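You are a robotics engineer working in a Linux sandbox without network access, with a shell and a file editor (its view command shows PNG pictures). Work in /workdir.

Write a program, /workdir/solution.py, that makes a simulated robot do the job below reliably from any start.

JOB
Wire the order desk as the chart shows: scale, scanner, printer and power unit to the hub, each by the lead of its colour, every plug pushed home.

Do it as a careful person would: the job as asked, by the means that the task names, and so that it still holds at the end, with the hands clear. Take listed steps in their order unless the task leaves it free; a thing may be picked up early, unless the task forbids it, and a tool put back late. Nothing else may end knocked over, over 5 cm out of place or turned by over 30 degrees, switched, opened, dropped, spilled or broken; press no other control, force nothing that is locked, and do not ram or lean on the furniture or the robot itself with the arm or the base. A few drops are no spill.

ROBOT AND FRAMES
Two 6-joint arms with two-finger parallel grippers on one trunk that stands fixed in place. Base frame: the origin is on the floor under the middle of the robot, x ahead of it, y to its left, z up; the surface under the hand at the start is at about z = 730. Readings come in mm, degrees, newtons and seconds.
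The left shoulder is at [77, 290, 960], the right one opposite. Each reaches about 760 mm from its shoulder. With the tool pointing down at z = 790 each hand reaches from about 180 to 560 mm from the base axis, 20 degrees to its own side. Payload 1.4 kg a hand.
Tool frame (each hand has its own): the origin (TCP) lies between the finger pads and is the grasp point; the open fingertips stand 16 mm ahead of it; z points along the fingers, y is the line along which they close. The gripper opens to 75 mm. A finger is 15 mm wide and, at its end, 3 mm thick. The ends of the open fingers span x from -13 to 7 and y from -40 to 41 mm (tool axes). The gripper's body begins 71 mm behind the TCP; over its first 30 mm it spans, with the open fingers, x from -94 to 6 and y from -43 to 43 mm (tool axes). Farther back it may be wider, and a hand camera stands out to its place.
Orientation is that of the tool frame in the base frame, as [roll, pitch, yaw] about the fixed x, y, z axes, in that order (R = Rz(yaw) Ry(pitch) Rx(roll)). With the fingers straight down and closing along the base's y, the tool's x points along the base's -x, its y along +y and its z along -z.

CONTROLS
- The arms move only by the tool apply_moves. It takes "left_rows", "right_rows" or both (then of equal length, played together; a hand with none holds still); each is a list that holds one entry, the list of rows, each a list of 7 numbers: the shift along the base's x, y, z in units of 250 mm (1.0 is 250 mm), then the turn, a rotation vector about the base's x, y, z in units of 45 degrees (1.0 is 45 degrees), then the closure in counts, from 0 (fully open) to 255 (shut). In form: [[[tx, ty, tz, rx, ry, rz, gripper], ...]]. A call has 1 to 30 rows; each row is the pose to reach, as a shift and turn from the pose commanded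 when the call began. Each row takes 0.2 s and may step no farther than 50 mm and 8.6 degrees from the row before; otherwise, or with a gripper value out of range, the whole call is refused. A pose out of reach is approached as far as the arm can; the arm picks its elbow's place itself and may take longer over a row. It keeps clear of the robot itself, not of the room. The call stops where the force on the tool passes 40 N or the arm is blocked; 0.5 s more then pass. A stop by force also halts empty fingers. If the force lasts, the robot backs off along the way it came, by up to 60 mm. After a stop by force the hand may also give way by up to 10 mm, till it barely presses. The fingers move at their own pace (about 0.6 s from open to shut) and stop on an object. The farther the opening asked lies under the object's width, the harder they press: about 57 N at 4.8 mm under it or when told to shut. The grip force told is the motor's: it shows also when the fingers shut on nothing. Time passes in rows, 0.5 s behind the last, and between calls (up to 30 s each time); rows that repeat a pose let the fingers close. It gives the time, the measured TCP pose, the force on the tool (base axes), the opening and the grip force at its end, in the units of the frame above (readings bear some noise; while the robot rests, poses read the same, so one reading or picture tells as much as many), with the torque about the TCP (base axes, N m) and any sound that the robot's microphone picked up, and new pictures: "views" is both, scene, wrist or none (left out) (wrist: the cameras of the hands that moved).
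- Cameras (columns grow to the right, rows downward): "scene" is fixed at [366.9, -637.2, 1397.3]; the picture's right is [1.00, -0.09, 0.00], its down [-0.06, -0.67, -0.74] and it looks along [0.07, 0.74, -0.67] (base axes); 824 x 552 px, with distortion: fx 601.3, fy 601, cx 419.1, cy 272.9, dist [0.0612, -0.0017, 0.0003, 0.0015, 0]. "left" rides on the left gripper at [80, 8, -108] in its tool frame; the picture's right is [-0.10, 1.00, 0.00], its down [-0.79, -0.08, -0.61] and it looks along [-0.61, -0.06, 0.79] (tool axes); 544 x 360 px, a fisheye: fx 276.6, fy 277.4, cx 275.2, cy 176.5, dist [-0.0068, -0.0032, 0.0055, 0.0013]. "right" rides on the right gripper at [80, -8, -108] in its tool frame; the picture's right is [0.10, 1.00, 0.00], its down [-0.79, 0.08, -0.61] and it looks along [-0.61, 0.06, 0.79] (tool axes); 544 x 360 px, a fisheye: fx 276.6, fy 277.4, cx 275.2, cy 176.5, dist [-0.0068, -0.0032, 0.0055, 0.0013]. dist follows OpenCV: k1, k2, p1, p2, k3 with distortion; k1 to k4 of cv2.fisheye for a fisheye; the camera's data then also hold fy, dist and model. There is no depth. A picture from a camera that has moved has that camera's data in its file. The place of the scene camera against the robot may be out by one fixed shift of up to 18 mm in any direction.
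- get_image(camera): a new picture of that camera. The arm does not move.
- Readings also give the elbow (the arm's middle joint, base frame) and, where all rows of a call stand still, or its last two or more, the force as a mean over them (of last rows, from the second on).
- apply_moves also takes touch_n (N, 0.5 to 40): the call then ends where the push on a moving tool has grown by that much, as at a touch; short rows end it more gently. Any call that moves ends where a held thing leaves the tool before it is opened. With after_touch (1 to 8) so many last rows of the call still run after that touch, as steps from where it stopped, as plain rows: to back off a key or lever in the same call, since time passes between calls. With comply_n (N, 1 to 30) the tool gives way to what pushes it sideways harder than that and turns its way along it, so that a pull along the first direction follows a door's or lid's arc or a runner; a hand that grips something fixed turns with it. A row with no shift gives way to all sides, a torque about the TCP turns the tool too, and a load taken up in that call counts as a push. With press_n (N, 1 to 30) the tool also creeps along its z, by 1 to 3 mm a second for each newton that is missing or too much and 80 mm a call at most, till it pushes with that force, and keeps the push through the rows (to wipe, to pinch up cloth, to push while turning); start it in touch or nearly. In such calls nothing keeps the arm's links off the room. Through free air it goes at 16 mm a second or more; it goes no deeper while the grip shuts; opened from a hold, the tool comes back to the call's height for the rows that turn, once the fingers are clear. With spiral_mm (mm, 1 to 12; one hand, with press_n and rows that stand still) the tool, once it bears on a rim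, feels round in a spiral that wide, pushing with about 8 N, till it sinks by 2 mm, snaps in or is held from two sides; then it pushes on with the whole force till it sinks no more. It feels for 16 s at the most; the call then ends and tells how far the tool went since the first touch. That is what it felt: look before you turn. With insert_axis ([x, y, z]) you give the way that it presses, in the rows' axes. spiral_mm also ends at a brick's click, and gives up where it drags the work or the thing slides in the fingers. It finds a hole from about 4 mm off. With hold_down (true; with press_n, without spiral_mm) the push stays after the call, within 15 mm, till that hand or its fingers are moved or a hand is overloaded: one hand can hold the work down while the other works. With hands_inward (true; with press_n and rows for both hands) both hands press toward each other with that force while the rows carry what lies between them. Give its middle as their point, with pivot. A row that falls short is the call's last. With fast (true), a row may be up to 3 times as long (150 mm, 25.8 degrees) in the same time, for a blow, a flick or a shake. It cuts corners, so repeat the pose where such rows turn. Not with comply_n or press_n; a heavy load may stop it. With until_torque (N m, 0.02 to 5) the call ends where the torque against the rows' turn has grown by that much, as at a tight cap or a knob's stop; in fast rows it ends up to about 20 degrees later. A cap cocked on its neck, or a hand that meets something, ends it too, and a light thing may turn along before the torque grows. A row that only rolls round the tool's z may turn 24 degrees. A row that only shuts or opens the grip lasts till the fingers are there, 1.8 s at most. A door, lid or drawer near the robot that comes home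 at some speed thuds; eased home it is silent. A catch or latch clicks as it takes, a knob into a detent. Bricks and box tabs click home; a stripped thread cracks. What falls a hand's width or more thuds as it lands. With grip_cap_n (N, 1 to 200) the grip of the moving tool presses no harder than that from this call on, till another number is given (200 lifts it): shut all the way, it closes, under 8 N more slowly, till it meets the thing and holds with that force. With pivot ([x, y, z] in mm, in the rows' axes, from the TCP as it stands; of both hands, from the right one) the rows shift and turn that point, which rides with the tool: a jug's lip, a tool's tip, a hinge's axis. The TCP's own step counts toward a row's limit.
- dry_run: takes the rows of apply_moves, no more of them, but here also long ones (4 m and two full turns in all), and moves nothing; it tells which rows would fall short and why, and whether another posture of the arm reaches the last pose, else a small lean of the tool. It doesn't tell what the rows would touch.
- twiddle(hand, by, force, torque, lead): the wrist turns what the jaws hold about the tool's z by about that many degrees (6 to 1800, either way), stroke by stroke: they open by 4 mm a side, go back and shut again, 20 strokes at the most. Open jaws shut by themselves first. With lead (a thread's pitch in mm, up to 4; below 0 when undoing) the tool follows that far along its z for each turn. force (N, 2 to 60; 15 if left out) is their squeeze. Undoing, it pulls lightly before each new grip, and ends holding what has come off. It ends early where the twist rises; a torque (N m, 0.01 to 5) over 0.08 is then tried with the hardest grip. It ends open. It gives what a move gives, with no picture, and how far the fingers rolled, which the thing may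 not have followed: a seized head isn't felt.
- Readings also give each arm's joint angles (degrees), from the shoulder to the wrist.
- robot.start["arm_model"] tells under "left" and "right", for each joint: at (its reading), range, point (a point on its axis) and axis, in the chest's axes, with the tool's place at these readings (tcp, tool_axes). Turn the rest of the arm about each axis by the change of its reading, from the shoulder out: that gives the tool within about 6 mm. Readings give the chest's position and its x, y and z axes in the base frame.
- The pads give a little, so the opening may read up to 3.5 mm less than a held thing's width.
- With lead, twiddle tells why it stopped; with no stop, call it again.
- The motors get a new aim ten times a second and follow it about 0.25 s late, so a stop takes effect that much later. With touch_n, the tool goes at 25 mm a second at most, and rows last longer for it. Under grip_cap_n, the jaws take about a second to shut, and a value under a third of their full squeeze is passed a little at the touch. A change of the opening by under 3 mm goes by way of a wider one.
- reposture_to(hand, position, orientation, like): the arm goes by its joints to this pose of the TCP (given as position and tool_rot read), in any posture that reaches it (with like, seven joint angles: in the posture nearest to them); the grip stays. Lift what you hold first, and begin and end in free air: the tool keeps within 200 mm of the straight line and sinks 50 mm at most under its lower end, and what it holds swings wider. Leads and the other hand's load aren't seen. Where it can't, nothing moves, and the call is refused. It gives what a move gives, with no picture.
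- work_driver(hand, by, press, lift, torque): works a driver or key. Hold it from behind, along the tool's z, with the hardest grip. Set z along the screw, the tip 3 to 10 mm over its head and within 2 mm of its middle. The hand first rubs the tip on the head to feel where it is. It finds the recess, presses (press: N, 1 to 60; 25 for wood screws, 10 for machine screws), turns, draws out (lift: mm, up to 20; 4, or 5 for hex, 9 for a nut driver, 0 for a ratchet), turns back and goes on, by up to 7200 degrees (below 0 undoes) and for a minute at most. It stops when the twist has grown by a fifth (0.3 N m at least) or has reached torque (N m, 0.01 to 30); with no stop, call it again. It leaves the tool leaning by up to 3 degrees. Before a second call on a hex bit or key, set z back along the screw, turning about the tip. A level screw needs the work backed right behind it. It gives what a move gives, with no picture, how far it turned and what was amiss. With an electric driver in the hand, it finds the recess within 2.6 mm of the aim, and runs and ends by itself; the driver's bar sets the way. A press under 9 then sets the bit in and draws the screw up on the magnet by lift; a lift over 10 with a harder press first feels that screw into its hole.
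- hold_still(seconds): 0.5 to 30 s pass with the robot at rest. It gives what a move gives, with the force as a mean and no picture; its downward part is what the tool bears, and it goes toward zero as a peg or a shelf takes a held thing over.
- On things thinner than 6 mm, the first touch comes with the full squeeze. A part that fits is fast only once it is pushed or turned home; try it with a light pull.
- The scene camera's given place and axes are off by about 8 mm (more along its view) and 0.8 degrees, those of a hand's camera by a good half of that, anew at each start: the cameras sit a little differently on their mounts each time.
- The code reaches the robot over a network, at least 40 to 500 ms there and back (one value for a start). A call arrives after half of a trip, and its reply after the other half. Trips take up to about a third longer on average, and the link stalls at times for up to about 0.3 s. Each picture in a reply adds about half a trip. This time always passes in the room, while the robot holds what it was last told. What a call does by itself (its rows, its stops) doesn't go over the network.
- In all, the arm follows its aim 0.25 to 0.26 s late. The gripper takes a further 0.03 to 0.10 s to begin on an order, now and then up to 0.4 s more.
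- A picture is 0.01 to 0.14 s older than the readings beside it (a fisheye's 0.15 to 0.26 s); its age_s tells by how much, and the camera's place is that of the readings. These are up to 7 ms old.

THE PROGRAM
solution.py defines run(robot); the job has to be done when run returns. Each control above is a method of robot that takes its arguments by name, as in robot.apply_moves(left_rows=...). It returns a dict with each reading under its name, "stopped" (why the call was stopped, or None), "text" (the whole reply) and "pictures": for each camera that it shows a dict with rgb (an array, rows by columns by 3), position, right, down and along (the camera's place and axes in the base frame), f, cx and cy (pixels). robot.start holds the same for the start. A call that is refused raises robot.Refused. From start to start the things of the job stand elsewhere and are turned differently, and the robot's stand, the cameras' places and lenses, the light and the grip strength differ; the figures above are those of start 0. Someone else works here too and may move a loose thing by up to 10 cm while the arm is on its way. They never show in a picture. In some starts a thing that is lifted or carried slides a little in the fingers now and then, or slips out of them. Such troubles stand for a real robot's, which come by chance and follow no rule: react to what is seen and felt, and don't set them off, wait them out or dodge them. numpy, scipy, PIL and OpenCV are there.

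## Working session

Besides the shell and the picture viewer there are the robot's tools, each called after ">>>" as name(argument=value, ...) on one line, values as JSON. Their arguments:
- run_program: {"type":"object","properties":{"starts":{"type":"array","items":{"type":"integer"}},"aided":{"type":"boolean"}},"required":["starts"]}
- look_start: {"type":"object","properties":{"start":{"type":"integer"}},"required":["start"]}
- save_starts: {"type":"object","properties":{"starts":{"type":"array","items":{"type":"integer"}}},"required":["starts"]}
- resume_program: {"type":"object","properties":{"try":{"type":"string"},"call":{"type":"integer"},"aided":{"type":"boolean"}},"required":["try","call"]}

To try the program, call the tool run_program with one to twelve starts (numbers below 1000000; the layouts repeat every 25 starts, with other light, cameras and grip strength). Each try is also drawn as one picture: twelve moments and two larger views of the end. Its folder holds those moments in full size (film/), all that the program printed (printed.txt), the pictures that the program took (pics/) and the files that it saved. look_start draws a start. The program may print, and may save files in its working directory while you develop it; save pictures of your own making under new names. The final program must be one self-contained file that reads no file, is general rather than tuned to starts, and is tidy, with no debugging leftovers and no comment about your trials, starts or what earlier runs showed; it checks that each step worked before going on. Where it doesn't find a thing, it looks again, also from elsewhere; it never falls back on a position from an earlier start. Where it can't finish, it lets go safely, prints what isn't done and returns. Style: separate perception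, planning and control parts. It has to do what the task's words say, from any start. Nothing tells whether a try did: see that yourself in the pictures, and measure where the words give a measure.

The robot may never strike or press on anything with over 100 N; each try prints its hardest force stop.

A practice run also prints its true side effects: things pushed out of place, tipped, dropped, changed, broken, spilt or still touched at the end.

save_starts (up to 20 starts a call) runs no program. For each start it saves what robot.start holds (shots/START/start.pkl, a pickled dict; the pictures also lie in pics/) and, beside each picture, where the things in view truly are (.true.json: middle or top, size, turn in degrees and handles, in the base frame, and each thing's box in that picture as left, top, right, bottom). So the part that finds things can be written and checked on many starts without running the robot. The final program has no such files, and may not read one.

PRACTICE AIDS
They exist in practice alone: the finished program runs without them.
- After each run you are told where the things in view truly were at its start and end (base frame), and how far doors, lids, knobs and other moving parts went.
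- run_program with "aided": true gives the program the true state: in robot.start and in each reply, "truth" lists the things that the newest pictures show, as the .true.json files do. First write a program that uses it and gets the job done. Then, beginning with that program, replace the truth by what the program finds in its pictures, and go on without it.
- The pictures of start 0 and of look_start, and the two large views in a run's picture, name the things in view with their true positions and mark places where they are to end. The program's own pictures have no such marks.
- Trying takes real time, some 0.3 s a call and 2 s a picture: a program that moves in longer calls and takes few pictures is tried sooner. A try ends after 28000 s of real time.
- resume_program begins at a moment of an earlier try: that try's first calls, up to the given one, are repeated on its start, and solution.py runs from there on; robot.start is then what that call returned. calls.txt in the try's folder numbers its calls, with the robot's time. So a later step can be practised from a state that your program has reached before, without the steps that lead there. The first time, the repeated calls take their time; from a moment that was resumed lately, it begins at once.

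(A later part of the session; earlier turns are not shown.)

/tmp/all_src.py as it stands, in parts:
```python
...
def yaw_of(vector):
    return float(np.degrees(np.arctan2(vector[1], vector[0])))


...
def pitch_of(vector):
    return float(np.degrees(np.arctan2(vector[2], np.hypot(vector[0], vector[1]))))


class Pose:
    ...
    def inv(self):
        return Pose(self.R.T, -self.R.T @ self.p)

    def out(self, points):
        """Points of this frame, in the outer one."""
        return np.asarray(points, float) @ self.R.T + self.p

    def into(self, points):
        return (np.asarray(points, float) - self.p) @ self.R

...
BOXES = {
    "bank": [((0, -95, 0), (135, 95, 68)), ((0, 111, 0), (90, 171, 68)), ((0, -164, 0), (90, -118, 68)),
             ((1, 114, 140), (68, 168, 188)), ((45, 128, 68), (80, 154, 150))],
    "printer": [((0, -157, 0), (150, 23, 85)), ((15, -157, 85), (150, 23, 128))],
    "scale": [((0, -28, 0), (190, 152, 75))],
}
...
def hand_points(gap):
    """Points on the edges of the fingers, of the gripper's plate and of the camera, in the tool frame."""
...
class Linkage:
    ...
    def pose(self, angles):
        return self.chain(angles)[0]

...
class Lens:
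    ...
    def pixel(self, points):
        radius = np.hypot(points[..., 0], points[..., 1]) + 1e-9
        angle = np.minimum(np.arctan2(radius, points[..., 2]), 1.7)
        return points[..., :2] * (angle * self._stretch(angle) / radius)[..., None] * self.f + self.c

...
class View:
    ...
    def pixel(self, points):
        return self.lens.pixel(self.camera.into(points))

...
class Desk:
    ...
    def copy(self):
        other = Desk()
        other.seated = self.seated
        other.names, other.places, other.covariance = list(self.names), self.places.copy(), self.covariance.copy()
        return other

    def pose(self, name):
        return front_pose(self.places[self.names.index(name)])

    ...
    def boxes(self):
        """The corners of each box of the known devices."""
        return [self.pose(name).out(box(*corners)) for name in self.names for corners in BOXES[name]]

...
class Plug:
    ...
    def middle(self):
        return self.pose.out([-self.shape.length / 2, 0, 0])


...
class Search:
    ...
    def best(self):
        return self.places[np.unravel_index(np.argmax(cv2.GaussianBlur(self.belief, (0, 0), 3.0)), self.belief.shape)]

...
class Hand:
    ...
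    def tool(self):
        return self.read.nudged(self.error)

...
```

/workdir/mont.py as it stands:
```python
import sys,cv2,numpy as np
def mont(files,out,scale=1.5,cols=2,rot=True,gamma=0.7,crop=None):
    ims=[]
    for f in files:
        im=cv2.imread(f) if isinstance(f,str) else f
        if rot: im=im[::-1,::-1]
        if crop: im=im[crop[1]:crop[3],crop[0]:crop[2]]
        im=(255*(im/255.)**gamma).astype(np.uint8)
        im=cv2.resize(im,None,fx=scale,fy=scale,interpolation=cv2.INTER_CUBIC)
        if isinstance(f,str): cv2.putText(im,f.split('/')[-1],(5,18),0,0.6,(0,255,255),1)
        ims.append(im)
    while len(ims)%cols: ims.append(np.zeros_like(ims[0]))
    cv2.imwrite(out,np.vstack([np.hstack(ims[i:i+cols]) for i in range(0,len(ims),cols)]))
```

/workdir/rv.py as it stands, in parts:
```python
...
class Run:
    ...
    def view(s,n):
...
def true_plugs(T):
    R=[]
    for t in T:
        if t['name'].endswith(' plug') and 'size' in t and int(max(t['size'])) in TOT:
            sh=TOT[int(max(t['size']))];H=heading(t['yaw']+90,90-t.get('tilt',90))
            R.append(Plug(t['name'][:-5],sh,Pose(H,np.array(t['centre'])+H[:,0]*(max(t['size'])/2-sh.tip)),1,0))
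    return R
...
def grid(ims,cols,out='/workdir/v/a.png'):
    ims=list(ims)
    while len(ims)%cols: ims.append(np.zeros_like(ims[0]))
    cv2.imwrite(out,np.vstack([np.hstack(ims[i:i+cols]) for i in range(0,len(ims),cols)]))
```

```bash
cd /workdir && awk '/^STEP #228/,/^STEP #265/' runs/013_start14/log.txt | cut -c1-210; ls runs/013_start14/ | grep -v ck_
```

```text
STEP #228 t=321 real=608 white power right tilt 42 cost 3.0 [ 449. -125.  736.] yaw 37 
    #230 t=325 r 9 [439.9, -134.2, 783.2] F [-1.6, -1.2, 1.0] gap 24.0 
   look #231 r {'hub': 11, 'power': 9} [ 0.05 -0.79  1.76 -0.65 -4.92  1.55]
  sight [('barrel', np.float32(0.88), array([0.63, 0.45, 0.06]))]
    #232 t=326 r 2 [442.8, -126.6, 765.9] F [-4.5, -3.4, 6.5] gap 24.0 
    #233 t=327 r 2 [444.7, -125.0, 758.7] F [-7.9, -4.0, 11.3] gap 24.0 
    #234 t=329 r 3 [446.0, -124.2, 755.1] F [-7.3, -3.8, 12.2] gap 24.0 
  down [ 2.56 -0.9  10.74] pitch -0.1
    #235 t=330 r 1 [444.0, -122.2, 749.5] F [-4.2, -2.8, 7.4] gap 11.2 ['heard: pop']
   look #236 r {'hub': 4, 'power': 9} [ 0.27 -0.8   1.77  0.29 -5.85  1.87]
  load gap 11.2 tight 0.40 [-0.9  1.5  0.5] [ 0.  -0.3  1. ] loose 0.45 [-10.    1.1   3.1] [ 0.  -1.9  0. ]
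    #237 t=332 r 3 [442.6, -125.4, 761.3] F [-0.7, -0.4, -0.5] gap 10.4 
    #238 t=334 r 10 [412.2, -187.2, 806.8] F [1.1, 0.5, -1.9] gap 10.4 
   look #239 r {'hub': 24, 'scanner': 6, 'printer': 11} [-0.15  0.16  1.84 -1.76 -2.29 -0.06]
  load gap 10.4 tight 0.45 [-0.4 -0.4 -0.3] [ 0.   0.1 -0.4] loose 0.49 [-7.4 -0.8  1.7] [ 0.1  2.2 -0.7]
    #240 t=336 r 5 [447.1, -191.4, 788.5] F [-0.5, -0.2, 0.4] gap 10.4 
   look #241 r {'hub': 24, 'printer': 11} [-0.15  0.07  1.93 -1.77 -2.34  0.54]
  load gap 10.4 tight 0.40 [-0.3 -0.4  0.1] [ 0.  -0.5  0. ] loose 0.58 [-13.1  -0.8   4.9] [  0.6 -22.5  -2.9]
  before [-21.14  -0.45   7.54] room -11.3
    #242 t=340 r 10 [457.7, -192.3, 791.5] F [-6.9, -0.3, 7.4] gap 10.0 
  touch [0. 0.] [-17.23  -0.83   4.96] promise 0.00
    #243 t=342 r 8 [457.0, -192.5, 790.5] F [-6.7, -0.7, 9.1] gap 10.0 
  touch [0. 0.] [-17.98  -1.1    3.93] promise 0.01
    #244 t=344 r 8 [456.1, -192.7, 772.5] F [-5.8, -0.8, 0.8] gap 10.0 
  touch [0. 0.] [-19.06  -1.33 -14.15] promise 0.00
    #245 t=346 r 8 [455.9, -193.3, 779.7] F [-4.8, -0.8, 0.4] gap 10.0 
  touch [0. 0.] [-19.22  -2.09  -6.93] promise 0.00
    #246 t=349 r 8 [456.0, -192.3, 783.1] F [-5.0, -0.5, 0.2] gap 10.0 
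  touch [0. 0.] [-19.1   -1.1   -3.52] promise 0.01
    #247 t=351 r 8 [455.9, -191.7, 784.5] F [-4.8, -0.5, 0.5] gap 10.0 
  touch [0. 0.] [-19.26  -0.52  -2.15] promise 0.16
    #248 t=353 r 4 [455.5, -191.6, 781.7] F [-0.7, 0.9, -1.5] gap 10.0 
   try [-19.63  -0.11  -4.23]
    #249 t=354 r 4 [453.6, -191.9, 783.8] F [-2.5, -0.7, 0.0] gap 10.0 
    #250 t=355 r 3 [454.7, -193.1, 781.1] F [-3.5, -0.2, 0.4] gap 10.0 
   look #251 r {'hub': 20, 'printer': 11} [ 1.05 -0.    1.57 -1.59 -2.32  1.17]
  load gap 10.0 tight 0.33 [-1.2 -0.4 -0.7] [ 0.   0.2 -0.1] loose 0.43 [ 1.9 -0.2 -1.6] [ -0.5 -19.7   3.7]
SETBACK the plug is not seen in the fingers
    #252 t=358 r 7 [438.2, -189.6, 769.5] F [-0.9, -0.4, 0.7] gap 10.0 
   look #253 r {'hub': 18, 'printer': 11} [ 0.97  0.03  1.63 -1.17 -2.36  1.21]
    #254 t=360 r 3 [437.5, -191.9, 757.3] F [-0.4, -0.4, 0.2] gap 10.0 
    #255 t=361 r 3 [437.9, -190.4, 755.4] F [-0.9, 0.2, 2.9] gap 10.0 
    #256 t=362 r 1 [437.8, -190.3, 755.0] F [-0.4, -0.3, 1.1] gap 24.0 
    #257 t=364 r 4 [439.7, -191.7, 788.4] F [-0.5, 0.0, -1.0] gap 24.0 
CHECKPOINT 257
    #258 t=365 r 5 [311.6, -289.1, 866.8] F [-1.4, -0.3, 0.2] gap 24.0 
    #259 t=367 l 7 [333.4, 61.6, 864.8] F [0.4, 0.6, 0.1] gap 74.8 
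   look #260 l {'hub': 14, 'scanner': 8, 'power': 9, 'printer': 5, 'scale': 24} [ 0.07  0.33  1.91  2.31  3.66 -0.44]
    #261 t=370 l 5 [310.5, 225.1, 872.1] F [2.0, -0.5, -1.0] gap 74.8 
    #262 t=372 r 7 [336.9, -120.9, 867.9] F [-0.6, -1.3, -0.3] gap 75.2 
   look #263 r {'hub': 14, 'scanner': 8, 'power': 5, 'printer': 7, 'scale': 5} [ 0.77  0.33  1.27 -1.26 -1.96  0.59]
    #264 t=374 r 7 [336.3, -310.4, 871.8] F [1.7, 0.9, -0.7] gap 75.2 
   look #265 r {'hub': 17, 'printer': 7} [ 1.19 -0.6   1.55 -1.5   0.01  2.66]
PLUGS w/pow(447,-92|14|0.89) missing []
 map ['bank', 'scale', 'printer'] [[486.1, -53.2, -0.6], [468.7, 157.9, -1.8], [470.3, -275.7, -9.3]]
STEP #265 t=374 real=715 white power right tilt 42 cost 1.7 [448. -92. 736.] yaw 14 
calls.txt
film
film.png
log.txt
looks.pkl
pics
printed.txt
solution.py
```

```bash
cd /workdir && cat > /tmp/q.py <<'E'
exec(open('/workdir/rv.py').read())
r=Run('013_start14')
last=None
for l in r.looks:
    P=[p for p in true_plugs(l['truth']) if p.colour=='white']
    s=' '.join('%s y%.0f p%.0f'%(p.middle.round(0),yaw_of(p.pose.R[:,0]),pitch_of(p.pose.R[:,0])) for p in P)
    if l['n']>95 and l['n']<300: print(l['n'],l['side'][0],l['load'] and l['load'][0],s)
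E
python /tmp/q.py
```

```text
98 r white [ 442. -122.  736.] y35 p0 [ 471. -119.  770.] y0 p-1
101 r None [ 442. -122.  736.] y35 p0 [ 471. -119.  770.] y0 p-1
104 l None [ 442. -122.  736.] y35 p0 [ 471. -119.  770.] y0 p-1
107 r None [ 442. -122.  736.] y35 p0 [ 471. -119.  770.] y0 p-1
109 r None [ 442. -122.  736.] y35 p0 [ 471. -119.  770.] y0 p-1
112 l None [ 442. -122.  736.] y35 p0 [ 471. -119.  770.] y0 p-1
114 l None [ 442. -122.  736.] y35 p0 [ 471. -119.  770.] y0 p-1
116 r None [ 442. -122.  736.] y35 p0 [ 471. -119.  770.] y0 p-1
118 r None [ 442. -122.  736.] y35 p0 [ 471. -119.  770.] y0 p-1
121 l None [ 442. -122.  736.] y35 p0 [ 471. -119.  770.] y0 p-1
126 l yellow [ 442. -122.  736.] y35 p0 [ 471. -119.  770.] y0 p-1
130 l yellow [ 442. -122.  736.] y35 p0 [ 471. -119.  770.] y0 p-1
132 l yellow [ 442. -122.  736.] y35 p0 [ 471. -119.  770.] y0 p-1
139 l yellow [ 442. -122.  736.] y35 p0 [ 471. -119.  770.] y0 p-1
142 l None [ 442. -122.  736.] y35 p0 [ 471. -119.  770.] y0 p-1
144 l None [ 442. -122.  736.] y35 p0 [ 471. -119.  770.] y0 p-1
146 l None [ 442. -122.  736.] y35 p0 [ 471. -119.  770.] y0 p-1
148 r None [ 442. -122.  736.] y35 p0 [ 471. -119.  770.] y0 p-1
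151 l None [ 442. -122.  736.] y35 p0 [ 471. -119.  770.] y0 p-1
156 l yellow [ 442. -122.  736.] y35 p0 [ 471. -119.  770.] y0 p-1
160 l yellow [ 442. -122.  736.] y35 p0 [ 471. -119.  770.] y0 p-1
162 l yellow [ 442. -122.  736.] y35 p0 [ 471. -119.  770.] y0 p-1
167 l yellow [ 442. -122.  736.] y35 p0 [ 471. -119.  770.] y0 p-1
170 l None [ 442. -122.  736.] y35 p0 [ 471. -119.  770.] y0 p-1
173 r None [ 442. -122.  736.] y35 p0 [ 471. -119.  770.] y0 p-1
178 r blue [ 443. -123.  736.] y35 p0 [ 471. -119.  770.] y0 p-1
182 r blue [ 447. -123.  736.] y37 p0 [ 471. -119.  770.] y0 p-1
184 r blue [ 447. -123.  736.] y37 p0 [ 471. -119.  770.] y0 p-1
191 r blue [ 447. -123.  736.] y37 p0 [ 471. -119.  770.] y0 p-1
194 r None [ 447. -123.  736.] y37 p0 [ 471. -119.  770.] y0 p-1
197 l None [ 447. -123.  736.] y37 p0 [ 471. -119.  770.] y0 p-1
199 l None [ 447. -123.  736.] y37 p0 [ 471. -119.  770.] y0 p-1
201 r None [ 447. -123.  736.] y37 p0 [ 471. -119.  770.] y0 p-1
203 r None [ 447. -123.  736.] y37 p0 [ 471. -119.  770.] y0 p-1
206 r None [ 447. -123.  736.] y37 p0 [ 471. -119.  770.] y0 p-1
211 r blue [ 447. -123.  736.] y37 p0 [ 471. -119.  770.] y0 p-1
214 r blue [ 448. -123.  736.] y38 p0 [ 471. -119.  770.] y0 p-1
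216 r blue [ 448. -123.  736.] y38 p0 [ 471. -119.  770.] y0 p-1
221 r blue [ 448. -123.  736.] y38 p0 [ 471. -119.  770.] y0 p-1
224 r None [ 448. -123.  736.] y38 p0 [ 471. -119.  770.] y0 p-1
226 r None [ 448. -123.  736.] y38 p0 [ 471. -119.  770.] y0 p-1
228 r None [ 448. -123.  736.] y38 p0 [ 471. -119.  770.] y0 p-1
231 r None [ 449. -123.  736.] y39 p0 [ 471. -119.  770.] y0 p-1
236 r white [ 457. -117.  736.] y29 p0 [ 471. -115.  756.] y-5 p-42
239 r white [ 426. -189.  791.] y-5 p1 [446. -87. 736.] y10 p0
241 r white [ 461. -192.  773.] y-4 p-1 [446. -88. 736.] y10 p0
251 r white [ 462. -193.  763.] y-2 p11 [446. -88. 736.] y15 p0
253 r white [ 446. -189.  752.] y-1 p9 [446. -88. 736.] y16 p0
260 l None [ 447. -191.  736.] y0 p0 [446. -90. 736.] y15 p0
263 r None [ 447. -191.  736.] y0 p0 [446. -90. 736.] y15 p0
265 r None [ 447. -191.  736.] y0 p0 [446. -90. 736.] y15 p0
268 r None [ 447. -191.  736.] y0 p0 [446. -90. 736.] y15 p0
273 r white [ 447. -191.  736.] y0 p0 [446. -90. 736.] y12 p-2
276 r white [ 446. -196.  736.] y15 p0 [ 418. -187.  792.] y0 p-13
278 r white [ 445. -197.  736.] y23 p0 [ 451. -190.  770.] y-1 p-13
293 r white [ 447. -197.  736.] y28 p0 [ 450. -193.  770.] y1 p-15
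```

```bash
cd /workdir && awk '/^STEP #110/,/^STEP #132/' runs/013_start0/log.txt | cut -c1-230 | head -36;  awk '/^STEP #192/,/^STEP #248/' runs/013_start0/log.txt | cut -c1-230 | head -50
```

```text
STEP #110 t=171 real=309 yellow scale left tilt 42 cost 0.3 [499. 416. 734.] yaw -2 
    #112 t=174 l 6 [487.3, 421.2, 782.0] F [0.6, -0.7, 0.4] gap 25.5 
   look #113 l {'scanner': 12, 'scale': 24} [-0.26 -0.69 -2.48 -6.47 -0.09  1.14]
  sight [('USB-C', np.float32(0.93), array([-1.29, -0.47,  0.24]))]
    #114 t=176 l 2 [493.9, 416.6, 761.1] F [-3.0, 0.2, 1.4] gap 25.5 
    #115 t=178 l 2 [494.3, 418.0, 752.4] F [-0.7, -0.6, -0.1] gap 25.5 
    #116 t=179 l 3 [494.8, 417.3, 746.4] F [-2.0, -0.6, 0.7] gap 25.5 
  down [0.12 0.69 1.63] pitch -0.5
    #117 t=180 l 1 [495.4, 417.1, 746.5] F [-0.9, 0.4, 0.9] gap 12.6 
   look #118 l {'hub': 2, 'scanner': 12, 'scale': 19} [-0.22 -0.61 -2.26 -6.48  1.95  1.75]
  load gap 12.6 tight 0.94 [-2.5 -0.7  0.3] [-0.2  0.8 -0.2] loose 0.96 [-3.2 -0.8  0.4] [-0.6  1.1 -0.2]
    #119 t=182 l 3 [493.8, 417.4, 765.0] F [-1.1, 0.4, 0.2] gap 12.6 
    #120 t=184 r 3 [309.2, -98.5, 874.9] F [-1.2, -0.7, -0.7] gap 74.7 
    #121 t=187 l 13 [482.0, 246.5, 810.0] F [-0.2, -2.3, 2.7] gap 12.6 ['stopped in row 13 (left hand): the force on the tool passed its limit at 44 N (the readings are from after the stop); the commanded pose is now the measured 
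SETBACK the arm was stopped on its way
    #122 t=190 l 7 [496.9, 284.4, 761.0] F [-1.6, 0.3, 1.2] gap 12.6 
   look #123 l {'hub': 8, 'scanner': 12, 'scale': 8} [ 0.4   0.64 -2.62 -5.51  1.81 -0.08]
    #124 t=191 l 2 [493.3, 285.8, 752.8] F [0.4, -0.6, 1.1] gap 12.6 
    #125 t=193 l 3 [493.8, 286.0, 748.1] F [0.3, -0.6, 1.5] gap 12.6 
    #126 t=194 l 1 [494.2, 286.3, 747.7] F [0.1, -0.2, 1.0] gap 25.5 
    #127 t=196 l 4 [496.3, 286.1, 783.7] F [-0.2, 0.4, -0.4] gap 25.5 
CHECKPOINT 127
    #128 t=197 r 3 [307.8, -185.7, 873.4] F [2.4, 2.1, 0.3] gap 74.7 
    #129 t=200 l 8 [390.7, 157.8, 871.1] F [0.1, 0.5, -0.2] gap 74.7 
   look #130 l {'hub': 21, 'scanner': 8, 'power': 9, 'printer': 5, 'scale': 21} [-0.61  0.46 -2.13 -2.22  3.47  0.75]
    #131 t=203 l 7 [385.4, 345.6, 867.4] F [-0.6, -0.6, 1.2] gap 74.7 
   look #132 l {'hub': 20, 'scanner': 7, 'scale': 27} [-1.33 -0.13 -2.26 -4.56 -1.69  3.78]
PLUGS w/hub(491,56|-8|0.89) w/pow(480,-13|-8|0.85) y/sca(498,290|17|0.88) y/hub(488,224|71|0.91) b/hub(465,-101|-41|0.92) missing []
 map ['bank', 'scale', 'printer'] [[536.8, 51.1, 0.7], [587.0, 262.1, 14.6], [555.3, -171.6, -6.0]]
STEP #132 t=203 real=368 blue hub left tilt 42 cost 0.5 [ 466. -101.  736.] yaw -42 
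STEP #192 t=295 real=536 yellow scale left tilt 42 cost 2.5 [499. 290. 734.] yaw 17 
    #194 t=299 l 7 [487.9, 285.2, 782.8] F [-1.9, -0.2, 1.9] gap 25.5 
   look #195 l {'hub': 7, 'scanner': 11, 'scale': 9} [ 0.39  0.92 -2.5  -4.85  2.64 -0.84]
  sight [('USB-C', np.float32(0.93), array([-0.26, -0.36,  0.24])), ('USB-A', np.float32(0.55), array([ 2.01, -1.42,  0.53]))]
    #196 t=301 l 2 [496.0, 285.3, 763.5] F [-1.3, 0.1, 1.0] gap 25.5 
    #197 t=302 l 2 [494.4, 285.4, 752.3] F [1.5, -0.1, -0.7] gap 25.5 
    #198 t=304 l 3 [494.1, 285.8, 748.0] F [-0.6, -0.5, 0.9] gap 25.5 
  down [0.19 0.76 1.26] pitch -0.0
    #199 t=305 l 1 [496.2, 285.7, 748.3] F [-0.6, -0.3, 1.0] gap 12.9 
   look #200 l {'hub': 5, 'scanner': 12, 'scale': 4} [ 0.38  0.64 -2.67 -4.85  1.72 -0.59]
  load gap 12.9 tight 0.92 [-2.5 -0.7  0.7] [-0.  -0.  -1.1] loose 0.96 [-3.3 -0.7  0.9] [-0.1  0.2 -1.1]
    #201 t=307 l 3 [492.6, 286.5, 766.8] F [0.0, 0.4, -0.7] gap 12.9 
    #202 t=308 r 3 [309.6, -96.2, 876.6] F [0.9, 1.9, 0.7] gap 75.1 
    #203 t=311 l 8 [513.1, 247.8, 799.8] F [-8.2, 2.5, 3.3] gap 12.6 
   look #204 l {'hub': 7, 'scanner': 8, 'scale': 17} [ 0.47  1.18 -2.39 -4.3   4.86 -0.38]
  load gap 12.6 tight 0.91 [-0.3  0.1 -0.3] [-0.1  0.4  0.3] loose 0.96 [-1.4  0.3 -0.1] [-0.3  0.9  0.8]
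    #205 t=312 l 5 [513.9, 250.2, 801.1] F [-0.8, 0.2, 1.2] gap 12.6 ['stopped in row 2 (left hand): the force on the tool passed its limit at 40 N (the readings are from after the stop); the commanded pose is now the measured one
   look #206 l {'hub': 7, 'scanner': 8, 'scale': 17} [ 0.42  1.14 -2.71 -4.21  3.02 -0.85]
  load gap 12.6 tight 0.91 [-0.2 -0.   0. ] [-0.1  0.2  0.1] loose 0.96 [-1.2  0.   0.2] [-0.3  0.5  0.2]
  before [-48.01  12.14  17.07] room -7.4
    #207 t=314 l 9 [517.2, 251.8, 802.0] F [-1.7, -0.7, 1.2] gap 12.6 ['stopped in row 3 (left hand): the force on the tool passed its limit at 40 N (the readings are from after the stop); the commanded pose is now the measured on
  touch [0. 0.] [-44.39  12.81  18.01] promise 0.00
    #208 t=315 l 9 [519.5, 252.2, 803.2] F [-0.7, -0.1, 2.5] gap 12.6 ['stopped in row 3 (left hand): the force on the tool passed its limit at 40 N (the readings are from after the stop); the commanded pose is now the measured on
  touch [0. 0.] [-42.04  12.63  19.26] promise 0.00
    #209 t=317 l 9 [521.3, 253.3, 804.6] F [-1.0, -0.5, 1.8] gap 12.6 ['stopped in row 3 (left hand): the force on the tool passed its limit at 40 N (the readings are from after the stop); the commanded pose is now the measured on
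  touch [0. 0.] [-40.14  13.15  20.43] promise 0.00
    #210 t=318 l 9 [521.3, 253.4, 804.9] F [-1.1, -0.5, 1.0] gap 12.6 ['stopped in row 3 (left hand): the force on the tool passed its limit at 40 N (the readings are from after the stop); the commanded pose is now the measured on
  touch [0. 0.] [-40.23  13.07  20.5 ] promise 0.00
    #211 t=319 l 9 [520.7, 253.6, 805.8] F [-0.5, -0.5, 1.6] gap 12.6 ['stopped in row 3 (left hand): the force on the tool passed its limit at 50 N (the readings are from after the stop); the commanded pose is now the measured on
  touch [0. 0.] [-40.97  13.2   20.99] promise 0.00
    #212 t=321 l 9 [520.5, 253.1, 805.8] F [-0.4, -0.2, 0.0] gap 12.6 ['stopped in row 3 (left hand): the force on the tool passed its limit at 45 N (the readings are from after the stop); the commanded pose is now the measured on
  touch [0. 0.] [-41.36  12.72  20.85] promise 0.00
    #213 t=322 l 6 [520.4, 253.8, 806.0] F [-0.8, -0.3, 0.4] gap 12.6 ['stopped in row 5 (left hand): the force on the tool passed its limit at 43 N (the readings are from after the stop); the commanded pose is now the measured on
   look #214 l {'hub': 6, 'scanner': 8, 'scale': 20} [ 0.17  1.04 -2.83 -3.81  2.89 -0.45]
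  load gap 12.6 tight 0.81 [ 0.1  0.  -0. ] [-0.2  0.3  0.1] loose 0.79 [ 0.1  0.1 -0.1] [-0.6  0.5  0.2]
  before [-41.21  13.37  21.21] room -8.3
    #215 t=324 l 9 [521.5, 252.3, 806.4] F [0.5, 0.8, -1.1] gap 12.6 ['stopped in row 3 (left hand): the force on the tool passed its limit at 61 N (the readings are from after the stop); the commanded pose is now the measured one
  touch [0. 0.] [-40.58  11.51  21.52] promise 0.00
    #216 t=326 l 9 [520.0, 253.4, 807.4] F [0.9, -0.9, -0.4] gap 12.6 ['stopped in row 3 (left hand): the force on the tool passed its limit at 56 N (the readings are from after the stop); the commanded pose is now the measured on
  touch [0. 0.] [-41.85  13.37  22.35] promise 0.00
    #217 t=327 l 9 [519.9, 253.9, 808.0] F [0.6, -0.1, 0.1] gap 12.6 ['stopped in row 3 (left hand): the force on the tool passed its limit at 51 N (the readings are from after the stop); the commanded pose is now the measured one
  touch [0. 0.] [-41.76  14.17  23.05] promise 0.00
    #218 t=329 l 9 [520.4, 254.1, 808.4] F [0.2, -0.1, 0.7] gap 12.6 ['stopped in row 3 (left hand): the force on the tool passed its limit at 46 N (the readings are from after the stop); the commanded pose is now the measured one
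  touch [0. 0.] [-41.2   14.32  23.5 ] promise 0.00
    #219 t=330 l 9 [521.3, 253.9, 808.1] F [-0.4, 1.0, 2.4] gap 12.6 ['stopped in row 3 (left hand): the force on the tool passed its limit at 55 N (the readings are from after the stop); the commanded pose is now the measured one
  touch [0. 0.] [-40.38  13.81  23.19] promise 0.00
    #220 t=331 l 9 [520.5, 255.0, 808.6] F [1.3, -1.0, 0.2] gap 12.6 ['stopped in row 3 (left hand): the force on the tool passed its limit at 57 N (the readings are from after the stop); the commanded pose is now the measured one
  touch [0. 0.] [-40.92  15.08  23.61] promise 0.00
    #221 t=333 l 6 [520.4, 255.5, 807.9] F [0.9, 0.6, 0.2] gap 12.6 ['stopped in row 6 (left hand): the force on the tool passed its limit at 46 N (the readings are from after the stop); the commanded pose is now the measured one'
   look #222 l {'hub': 6, 'scanner': 8, 'scale': 19} [ 0.16  1.1  -2.67 -3.99  2.97 -0.5 ]
```

View /workdir/start0/pics/000_scene.png

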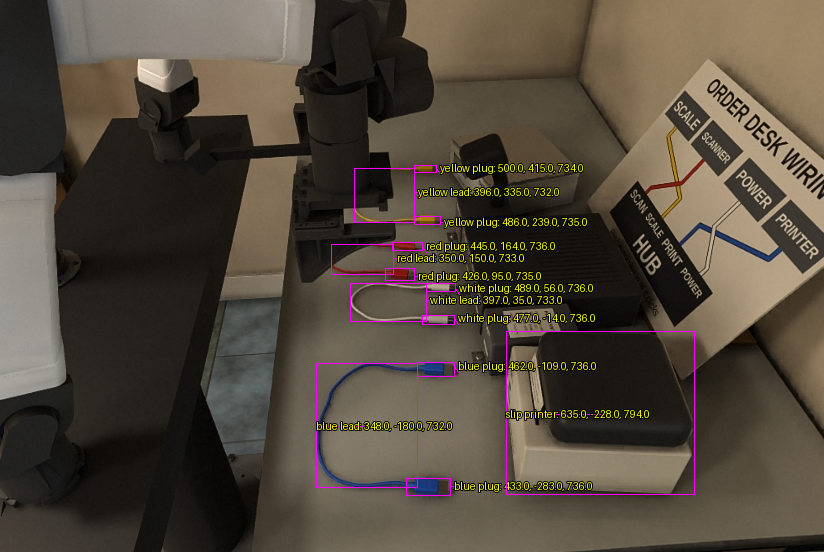

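```bash
cd /workdir && cat lay.py | head -40; python lay.py 2>&1 | cut -c1-220 | head -30
```

```text
import json,glob,numpy as np
for s in range(25):
    T={}
    for f in glob.glob(f'shots/{s}/pics/*.true.json'):
        for t in json.load(open(f))['things']:
            T[(t['name'],tuple(t['centre']))]=t
    line=f'{s:2d} '
    for c in('yellow','red','white','blue'):
        ps=sorted([t for t in T.values() if t['name']==c+' plug'],key=lambda t:-t['centre'][1])
        line+=c[0].upper()+':'+' '.join('(%d,%d,%d|%d|%d)'%(*t['centre'][:2],t['centre'][2]-730,(t['yaw']+90+180)%360-180,t['size'][2]) for t in ps)+' '
    for n in('postal scale','slip printer'):
        for t in T.values():
            if t['name']==n: line+=' %s(%d,%d|%d)'%(n[:2],*t['centre'][:2],t['yaw']+90)
    print(line)
 0 Y:(500,415,4|-5|44) (486,239,5|-5|47) R:(445,164,6|-14|52) (426,95,5|-13|47) W:(489,56,6|-10|48) (477,-14,6|-9|48) B:(462,-109,6|-9|51) (433,-283,6|-9|51)  sl(635,-228|-7)
 1 Y:(342,317,4|-1|44) (341,141,5|-1|47) R:(405,-50,6|-19|52) (374,-120,5|-17|47) W:(384,-12,6|7|48) (407,-84,6|3|48) B:(352,-207,6|8|51) (378,-381,6|8|51)  po(576,231|-1) sl(563,-307|6)
 2 Y:(396,254,4|-19|44) (338,87,5|-19|47) R:(404,-24,6|-35|52) (361,-82,5|-35|47) W:(363,-146,6|12|48) (377,-216,6|12|48) B:(341,-259,6|7|51) (363,-434,6|7|51)  po(591,190|1) sl(545,-360|-1)
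 3 Y:(457,470,4|25|44) (534,312,5|26|47) R:(461,312,6|36|52) (501,244,5|31|47) W:(480,9,6|-5|48) (473,-63,6|-5|48) B:(439,-96,6|3|51) (450,-272,6|3|51)  po(675,377|3)
 4 Y:(442,455,4|3|44) (452,279,5|3|47) R:(432,208,6|-18|52) (408,140,5|-18|47) W:(482,41,6|8|48) (492,-30,6|8|48) B:(358,36,6|3|51) (366,-140,6|3|51)  po(622,407|29) sl(657,-185|-16)
 5 Y:(394,438,4|17|44) (447,271,5|17|47) R:(412,224,6|8|52) (420,152,5|8|47) W:(494,22,6|-10|48) (481,-49,6|-12|48) B:(384,-59,6|17|51) (448,-218,6|22|51)  po(671,379|3) sl(631,-186|-17)
 6 Y:(383,223,4|13|44) (425,52,5|14|47) R:(381,-14,6|10|52) (391,-85,5|10|47) W:(357,-130,6|0|48) (357,-202,6|0|48) B:(388,-249,6|-18|51) (333,-416,6|-18|51)  po(558,176|0) sl(567,-372|-8)
 7 Y:(288,189,4|13|44) (330,18,5|13|47) R:(406,119,6|9|52) (416,48,5|9|47) W:(422,-18,6|-6|48) (414,-89,6|-6|48) B:(380,-263,6|15|51) (424,-433,6|15|51)  po(563,253|12) sl(568,-311|-2)
 8 Y:(402,384,4|5|44) (419,209,5|5|47) R:(355,141,6|29|52) (388,77,5|30|47) W:(414,-16,6|10|48) (426,-87,6|10|48) B:(321,-129,6|29|51) (407,-283,6|29|51)  po(566,339|2) sl(587,-212|2)
 9 Y:(353,197,4|9|44) (384,23,6|9|47) R:(452,63,6|12|52) (464,-7,5|12|47) W:(453,-61,6|2|48) (455,-133,6|2|48) B:(410,-259,6|31|51) (502,-409,6|31|51)  po(595,224|0) sl(658,-308|6)
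10 Y:(414,261,4|27|44) (494,104,5|27|47) R:(459,2,6|16|52) (475,-68,5|16|47) W:(445,-90,7|1|48) (445,-178,6|-15|48) B:(492,-250,6|-5|51) (476,-426,6|-5|51)  po(638,196|9) sl(613,-369|-2)
11 Y:(418,395,4|4|44) (432,219,5|4|47) R:(375,78,6|-6|52) (366,6,5|-6|47) W:(409,-67,6|23|48) (437,-133,6|23|48) B:(333,-131,6|6|51) (352,-307,6|6|51)  po(592,306|16) sl(554,-268|-11)
12 Y:(449,374,4|-6|44) (433,199,5|-6|47) R:(483,121,6|-27|52) (447,58,5|-27|47) W:(503,-80,6|-9|48) (492,-151,6|-9|48) B:(475,-26,6|-2|51) (470,-202,6|-2|51)  po(637,340|6)
13 Y:(343,259,4|-10|44) (314,85,5|-10|47) R:(430,66,6|12|52) (443,-5,5|12|47) W:(429,-78,6|24|48) (458,-144,6|24|48) B:(417,-248,6|1|51) (419,-424,6|1|51)  po(567,246|20) sl(591,-318|-4)
14 Y:(369,312,4|7|44) (390,137,5|7|47) R:(392,80,6|-4|52) (385,8,5|-4|47) W:(390,-46,6|20|48) (415,-113,6|20|48) B:(428,-200,6|-18|51) (374,-368,6|-18|51)  po(557,223|-1) sl(554,-330|-9)
15 Y:(423,313,4|-17|44) (372,145,5|-17|47) R:(470,94,6|-30|52) (432,33,5|-30|47) W:(464,-38,6|-21|48) (438,-105,6|-21|48) B:(465,-155,6|-22|51) (399,-319,6|-22|51)  po(607,272|0) sl(618,-260|-3)
16 Y:(395,323,4|2|44) (402,147,5|2|47) R:(350,89,6|9|52) (359,17,5|9|47) W:(442,-23,6|-5|48) (436,-95,6|-5|48) B:(335,-159,6|7|51) (357,-334,6|7|51)  po(549,296|6) sl(547,-264|-5)
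17 Y:(424,293,4|-3|44) (415,117,5|-3|47) R:(437,152,6|5|52) (441,80,5|5|47) W:(434,44,6|4|48) (439,-28,6|4|48) B:(333,-7,6|-5|51) (318,-182,6|-5|51)  po(615,333|1) sl(558,-205|-3)
18 Y:(464,290,4|-24|44) (393,129,5|-24|47) R:(462,76,6|24|52) (489,9,5|24|47) W:(470,-74,6|-5|48) (463,-145,6|-5|48) B:(364,-114,6|10|51) (393,-289,6|10|51)  po(623,238|4) sl(607,-342|-18)
19 Y:(383,314,4|7|44) (406,140,5|7|47) R:(362,76,6|12|52) (374,6,5|12|47) W:(451,-77,6|-3|48) (448,-148,6|-3|48) B:(417,-207,6|5|51) (432,-382,6|5|51)  po(557,242|3) sl(573,-330|-7)
20 Y:(460,256,4|2|44) (468,80,5|2|47) R:(440,11,6|-28|52) (405,-51,5|-27|47) W:(400,-128,6|29|48) (433,-192,7|27|48) B:(460,-248,6|-24|51) (389,-409,6|-24|51)  po(623,192|9)
21 Y:(433,362,4|11|44) (468,190,5|11|47) R:(402,131,6|11|52) (413,60,5|11|47) W:(470,23,6|-3|48) (467,-48,6|-3|48) B:(371,-98,6|26|51) (447,-256,6|26|51)  po(646,332|5) sl(626,-204|4)
22 Y:(339,295,4|7|44) (363,120,5|7|47) R:(428,46,6|-29|52) (391,-15,5|-29|47) W:(373,-81,6|-18|48) (351,-149,6|-18|48) B:(357,-207,6|23|51) (427,-369,6|23|51)  po(579,231|-4) sl(573,-329|-7)
23 Y:(414,393,4|2|44) (421,217,5|2|47) R:(339,142,6|48|52) (411,76,5|35|47) W:(409,15,7|-28|48) (365,-42,6|-29|48) B:(408,-100,6|-6|51) (390,-275,6|-6|51)  po(563,340|5) sl(574,-227|-19)
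24 Y:(474,432,4|-22|44) (409,269,5|-22|47) R:(418,213,6|-3|52) (412,142,5|-3|47) W:(498,105,6|-26|48) (466,41,6|-26|48) B:(448,-74,6|-13|51) (410,-246,6|-13|51)  po(653,367|-12) sl(620,-153|1)
```

```bash
cd /workdir && cat banks.py; python banks.py 2>&1 | cut -c1-200 | head -30; python - <<'E'
import json,glob
for f in sorted(glob.glob('/workdir/shots/0/pics/*.true.json')):
    T=json.load(open(f))['things']
    print(f,[t['name'] for t in T])
    for t in T:
        if 'plug' not in t['name'] and 'lead' not in t['name']: print('   ',t)
E
```

```text
from lib import *
import glob
def start_views(s):
    st=pickle.load(open(f'shots/{s}/start.pkl','rb'));V=[]
    for side in('left','right'):
        p=st['pictures'][side];lens=Lens(p);t=read_tool(st,side);v=View(lens,p,t,75.);nom=t.inv@v.read
        m=fit_mount([v],nom);m=nom if m is None else m
        v.camera=t@m;v.hidden=hidden_by_hand(lens,m,75.);v.side=side;V.append(v)
    return V
def things(s):
    T={}
    for f in glob.glob(f'shots/{s}/pics/*.true.json'):
        for t in json.load(open(f))['things']: T[(t['name'],tuple(t['centre']))]=t
    return list(T.values())
if __name__=='__main__':
  for s in range(25):
    D=Desk()
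    for v in start_views(s)*2: D.locate(v,(2.5,3.));D.discover(v,(2.5,3.))
    line=f'{s} {D.names} '
    if 'bank' in D.names:
        B=D.pose('bank');line+=str(D.places[D.names.index('bank')].round(0))
        for t in things(s):
            if t['name']=='postal scale':
                S=Pose(heading(t['yaw']+90),t['centre']);line+=' scale socket %s yaw %d'%(B.into(S.out([-95,-62,0]))[:2].round(0),t['yaw']+90)
            if t['name']=='slip printer':
                S=Pose(heading(t['yaw']+90),t['centre']);line+=' printer socket %s yaw %d'%(B.into(S.out([-75,67,0]))[:2].round(0),t['yaw']+90)
    print(line)
0 ['bank'] [535.  51.   0.] printer socket [  33. -204.] yaw -7
1 ['bank'] [440. -47.   2.] printer socket [  36. -203.] yaw 6 scale socket [ 45. 216.] yaw -1
2 ['bank'] [481. -98.   1.] printer socket [ -14. -193.] yaw -1 scale socket [ 21. 224.] yaw 1
3 ['bank'] [535.  99.  -1.] scale socket [ 46. 211.] yaw 3
4 [] 
5 [] 
6 ['bank'] [487. -99.   1.] printer socket [  13. -197.] yaw -8 scale socket [-21. 213.] yaw 0
7 ['bank'] [484. -53.  -0.] printer socket [  12. -189.] yaw -2 scale socket [ -2. 225.] yaw 12
8 ['bank'] [484.  51.  -0.] printer socket [  26. -198.] yaw 2 scale socket [-10. 223.] yaw 2
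9 [] 
10 [] 
11 [] 
12 [] 
13 ['bank'] [484. -54.  -1.] printer socket [  42. -191.] yaw -4 scale socket [  9. 209.] yaw 20
14 ['bank'] [486. -53.  -0.] printer socket [   6. -199.] yaw -9 scale socket [-26. 216.] yaw -1
15 [] 
16 ['bank'] [485.  -3.  -2.] printer socket [  -2. -188.] yaw -5 scale socket [-30. 226.] yaw 6
17 ['bank'] [483.  47.  -1.] scale socket [ 35. 223.] yaw 1 printer socket [   5. -181.] yaw -3
18 ['bank'] [532. -55.   1.] scale socket [  4. 225.] yaw 4 printer socket [  22. -200.] yaw -18
19 ['bank'] [483. -55.  -1.] printer socket [  26. -198.] yaw -7 scale socket [-22. 230.] yaw 3
20 ['bank'] [ 535. -103.   -3.] scale socket [ -6. 219.] yaw 9
21 ['bank'] [533.  49.  -1.] printer socket [  16. -191.] yaw 4 scale socket [ 21. 214.] yaw 5
22 [] 
23 ['bank'] [485.  50.   0.] scale socket [-11. 220.] yaw 5 printer socket [  39. -190.] yaw -19
24 [] 
/workdir/shots/0/pics/000_left.true.json ['red lead', 'red plug', 'red plug', 'yellow lead', 'yellow plug', 'yellow plug', 'blue lead', 'blue plug', 'blue plug', 'white lead', 'white plug', 'white plug', 'slip printer']
    {'name': 'slip printer', 'centre': [635.0, -228.0, 794.0], 'size': [150.0, 180.0, 128.0], 'yaw': -97.0, 'tilt': 0, 'foot_top_z': [730.0, 858.0], 'box': [80, 210, 164, 309]}
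/workdir/shots/0/pics/000_right.true.json ['red lead', 'red plug', 'red plug', 'yellow lead', 'yellow plug', 'yellow plug', 'blue lead', 'blue plug', 'blue plug', 'white lead', 'white plug', 'white plug', 'slip printer']
    {'name': 'slip printer', 'centre': [635.0, -228.0, 794.0], 'size': [150.0, 180.0, 128.0], 'yaw': -97.0, 'tilt': 0, 'foot_top_z': [730.0, 858.0], 'box': [184, 194, 247, 286]}
/workdir/shots/0/pics/000_scene.true.json ['red lead', 'red plug', 'red plug', 'yellow lead', 'yellow plug', 'yellow plug', 'blue lead', 'blue plug', 'blue plug', 'white lead', 'white plug', 'white plug', 'slip printer']
    {'name': 'slip printer', 'centre': [635.0, -228.0, 794.0], 'size': [150.0, 180.0, 128.0], 'yaw': -97.0, 'tilt': 0, 'foot_top_z': [730.0, 858.0], 'box': [506, 331, 694, 494]}
```

```bash
cd /workdir && cat > /tmp/q.py <<'E'
exec(open('/workdir/rv.py').read())
r=Run('013_start0')
def worst(D,tool,gap):
    H=hand_points(gap);P=tool.out(H);best=(1e9,)
    for name in D.names:
        local=D.pose(name).into(P)
        for k,(low,high) in enumerate(BOXES[name]):
            beyond=np.maximum(low-local,local-high)
            d=np.linalg.norm(np.maximum(beyond,0),axis=1)+np.minimum(beyond.max(1),0)
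            i=d.argmin()
            if d[i]<best[0]: best=(round(d[i],1),name,k,H[i].round(0),local[i].round(0))
    return best
for l in r.looks:
    if l['load'] and l['load'][1]=='USB-C':
        v=r.view(l['n']);B=v.desk.pose('bank');T=B.inv@v.tool
        print(l['n'],T.p.round(1),'yaw %.1f tilt %.1f roll %.1f'%(yaw_of(T.R[:,2]),90+pitch_of(T.R[:,2]),pitch_of(T.R[:,1])),worst(v.desk,v.tool,v.gap))
print(v.desk.names,v.desk.places)
ims=[]
for n in (204,222):
    v=r.view(n);im=np.clip(v.rgb,0,255).astype(np.uint8);im=(255*(im/255)**.6).astype(np.uint8)[:,:,::-1].copy()
    im=cv2.resize(im,None,fx=1.6,fy=1.6,interpolation=cv2.INTER_CUBIC)
    for C in v.desk.boxes():
        for i in range(8):
            for j in range(i):
                if bin(i^j).count('1')==1:
                    L=np.linspace(C[i],C[j],30);c=v.camera.into(L);ok=c[:,2]>0.2*np.linalg.norm(c,axis=1)
                    for p in v.pixel(L)[ok]: cv2.circle(im,tuple(((p+.5)*1.6-.5).round().astype(int)),1,(0,255,0),-1)
    ims.append(im)
grid(ims,2)
E
python /tmp/q.py
```

```text
118 [-43.2 368.5  18.3] yaw -4.7 tilt 42.2 roll 0.0 (np.float64(45.5), 'scale', 0, array([-67., -30., -38.]), array([-42., 141.,  92.]))
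123 [-42.4 235.7  30.9] yaw 13.7 tilt 42.5 roll 0.2 (np.float64(33.7), 'bank', 3, array([-96., -42., -70.]), array([-10., 200., 147.]))
200 [-42.6 237.   17.7] yaw 13.6 tilt 42.6 roll -0.5 (np.float64(37.1), 'bank', 3, array([-96., -42., -70.]), array([-10., 203., 135.]))
204 [-25.6 202.2  69.4] yaw 18.0 tilt 40.1 roll 1.5 (np.float64(-2.6), 'bank', 3, array([-88., -42., -70.]), array([  9., 165., 179.]))
206 [-24.7 202.7  70.2] yaw 18.2 tilt 39.9 roll 1.7 (np.float64(-3.4), 'bank', 3, array([-81., -42., -70.]), array([  4., 164., 174.]))
214 [-17.7 206.1  75.6] yaw 16.9 tilt 37.5 roll 2.6 (np.float64(-3.4), 'bank', 3, array([-73., -42., -70.]), array([  8., 165., 174.]))
222 [-17.9 207.9  77.4] yaw 19.1 tilt 37.2 roll 3.8 (np.float64(-3.2), 'bank', 3, array([-73., -42., -70.]), array([ 10., 165., 174.]))
230 [-16.2 208.5  78.6] yaw 19.3 tilt 37.3 roll 4.0 (np.float64(-4.1), 'bank', 3, array([-66., -42., -70.]), array([  5., 164., 171.]))
239 [-38.  207.4  32.5] yaw 14.3 tilt 43.8 roll 0.5 (np.float64(9.0), 'bank', 3, array([-96., -42., -70.]), array([ -8., 170., 149.]))
287 [-30.1 214.9  19.2] yaw 12.5 tilt 20.2 roll -0.2 (np.float64(20.8), 'scale', 0, array([-89.,  34., -46.]), array([-11.,  58.,  92.]))
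290 [-33.5 211.1  36.9] yaw 13.7 tilt 19.6 roll -0.0 (np.float64(10.3), 'bank', 3, array([-58., -42., -83.]), array([  2., 177., 135.]))
307 [-41.6 212.7  17.4] yaw 12.7 tilt 42.0 roll 0.0 (np.float64(14.7), 'bank', 3, array([-96., -42., -70.]), array([ -9., 177., 134.]))
311 [-38.4 212.7  32.4] yaw 13.2 tilt 43.3 roll -0.6 (np.float64(13.3), 'bank', 3, array([-96., -42., -70.]), array([ -7., 178., 150.]))
453 [-31.1 215.2  18.7] yaw 12.1 tilt 19.9 roll -0.1 (np.float64(20.3), 'scale', 0, array([-89.,  34., -46.]), array([-11.,  58.,  92.]))
456 [-33.3 214.4  35. ] yaw 13.1 tilt 19.5 roll -0.0 (np.float64(13.8), 'bank', 3, array([-58., -42., -83.]), array([  2., 180., 133.]))
484 [-42.  211.6  17.8] yaw 12.0 tilt 42.5 roll -0.1 (np.float64(14.7), 'bank', 3, array([-96., -42., -70.]), array([-10., 176., 134.]))
487 [-48.7 195.6  80.6] yaw 17.7 tilt 38.2 roll 2.6 (np.float64(-0.1), 'bank', 3, array([-96., -36., -48.]), array([  6., 168., 176.]))
489 [-50.5 196.1  81.3] yaw 18.6 tilt 37.5 roll 3.1 (np.float64(0.2), 'bank', 3, array([-96., -36., -48.]), array([  6., 168., 176.]))
497 [-55.4 198.4  84.3] yaw 21.8 tilt 35.0 roll 5.1 (np.float64(0.3), 'bank', 3, array([-96., -36., -48.]), array([  6., 168., 175.]))
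505 [-36.8 206.1  72. ] yaw 22.0 tilt 36.7 roll 5.2 (np.float64(-4.1), 'bank', 3, array([-88., -42., -70.]), array([  5., 164., 177.]))
513 [-16.5 207.4  74.9] yaw 18.0 tilt 39.2 roll 3.4 (np.float64(-4.0), 'bank', 3, array([-73., -42., -70.]), array([  7., 164., 173.]))
522 [-38.2 211.5  34. ] yaw 14.6 tilt 44.4 roll 0.3 (np.float64(11.8), 'bank', 3, array([-96., -42., -70.]), array([ -9., 175., 151.]))
616 [-28.2 215.2  18.7] yaw 9.9 tilt 19.7 roll -0.1 (np.float64(17.9), 'scale', 0, array([-82.,  33., -43.]), array([-13.,  53.,  87.]))
619 [-30.5 214.1  38. ] yaw 14.8 tilt 20.2 roll 0.2 (np.float64(12.1), 'bank', 3, array([-58., -42., -83.]), array([  5., 179., 136.]))
669 [-41.7 211.4  17.7] yaw 10.8 tilt 42.0 roll -0.3 (np.float64(14.2), 'bank', 3, array([-96., -42., -70.]), array([-10., 175., 134.]))
672 [-49.  193.9  80.9] yaw 16.9 tilt 37.8 roll 2.5 (np.float64(-2.3), 'bank', 3, array([-96., -36., -48.]), array([  6., 166., 176.]))
674 [-50.6 194.2  82.2] yaw 17.9 tilt 36.9 roll 3.0 (np.float64(-2.2), 'bank', 3, array([-96., -36., -48.]), array([  6., 166., 176.]))
682 [-55.9 196.4  84.3] yaw 19.4 tilt 33.9 roll 4.4 (np.float64(-1.8), 'bank', 3, array([-96., -36., -48.]), array([  6., 166., 174.]))
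690 [-56.1 197.4  86.3] yaw 21.5 tilt 33.8 roll 5.3 (np.float64(-1.4), 'bank', 3, array([-96., -36., -48.]), array([  7., 167., 175.]))
698 [-57.  198.9  87.6] yaw 22.2 tilt 33.2 roll 6.0 (np.float64(-1.1), 'bank', 3, array([-96., -36., -48.]), array([  7., 167., 176.]))
707 [-37.  213.6  31.5] yaw 14.2 tilt 44.0 roll 0.6 (np.float64(11.6), 'bank', 3, array([-96., -42., -70.]), array([ -7., 176., 148.]))
['bank', 'scale', 'printer'] [[ 536.54   50.95    0.54]
 [ 587.52  261.63   14.12]
 [ 554.28 -171.74   -6.17]]
```

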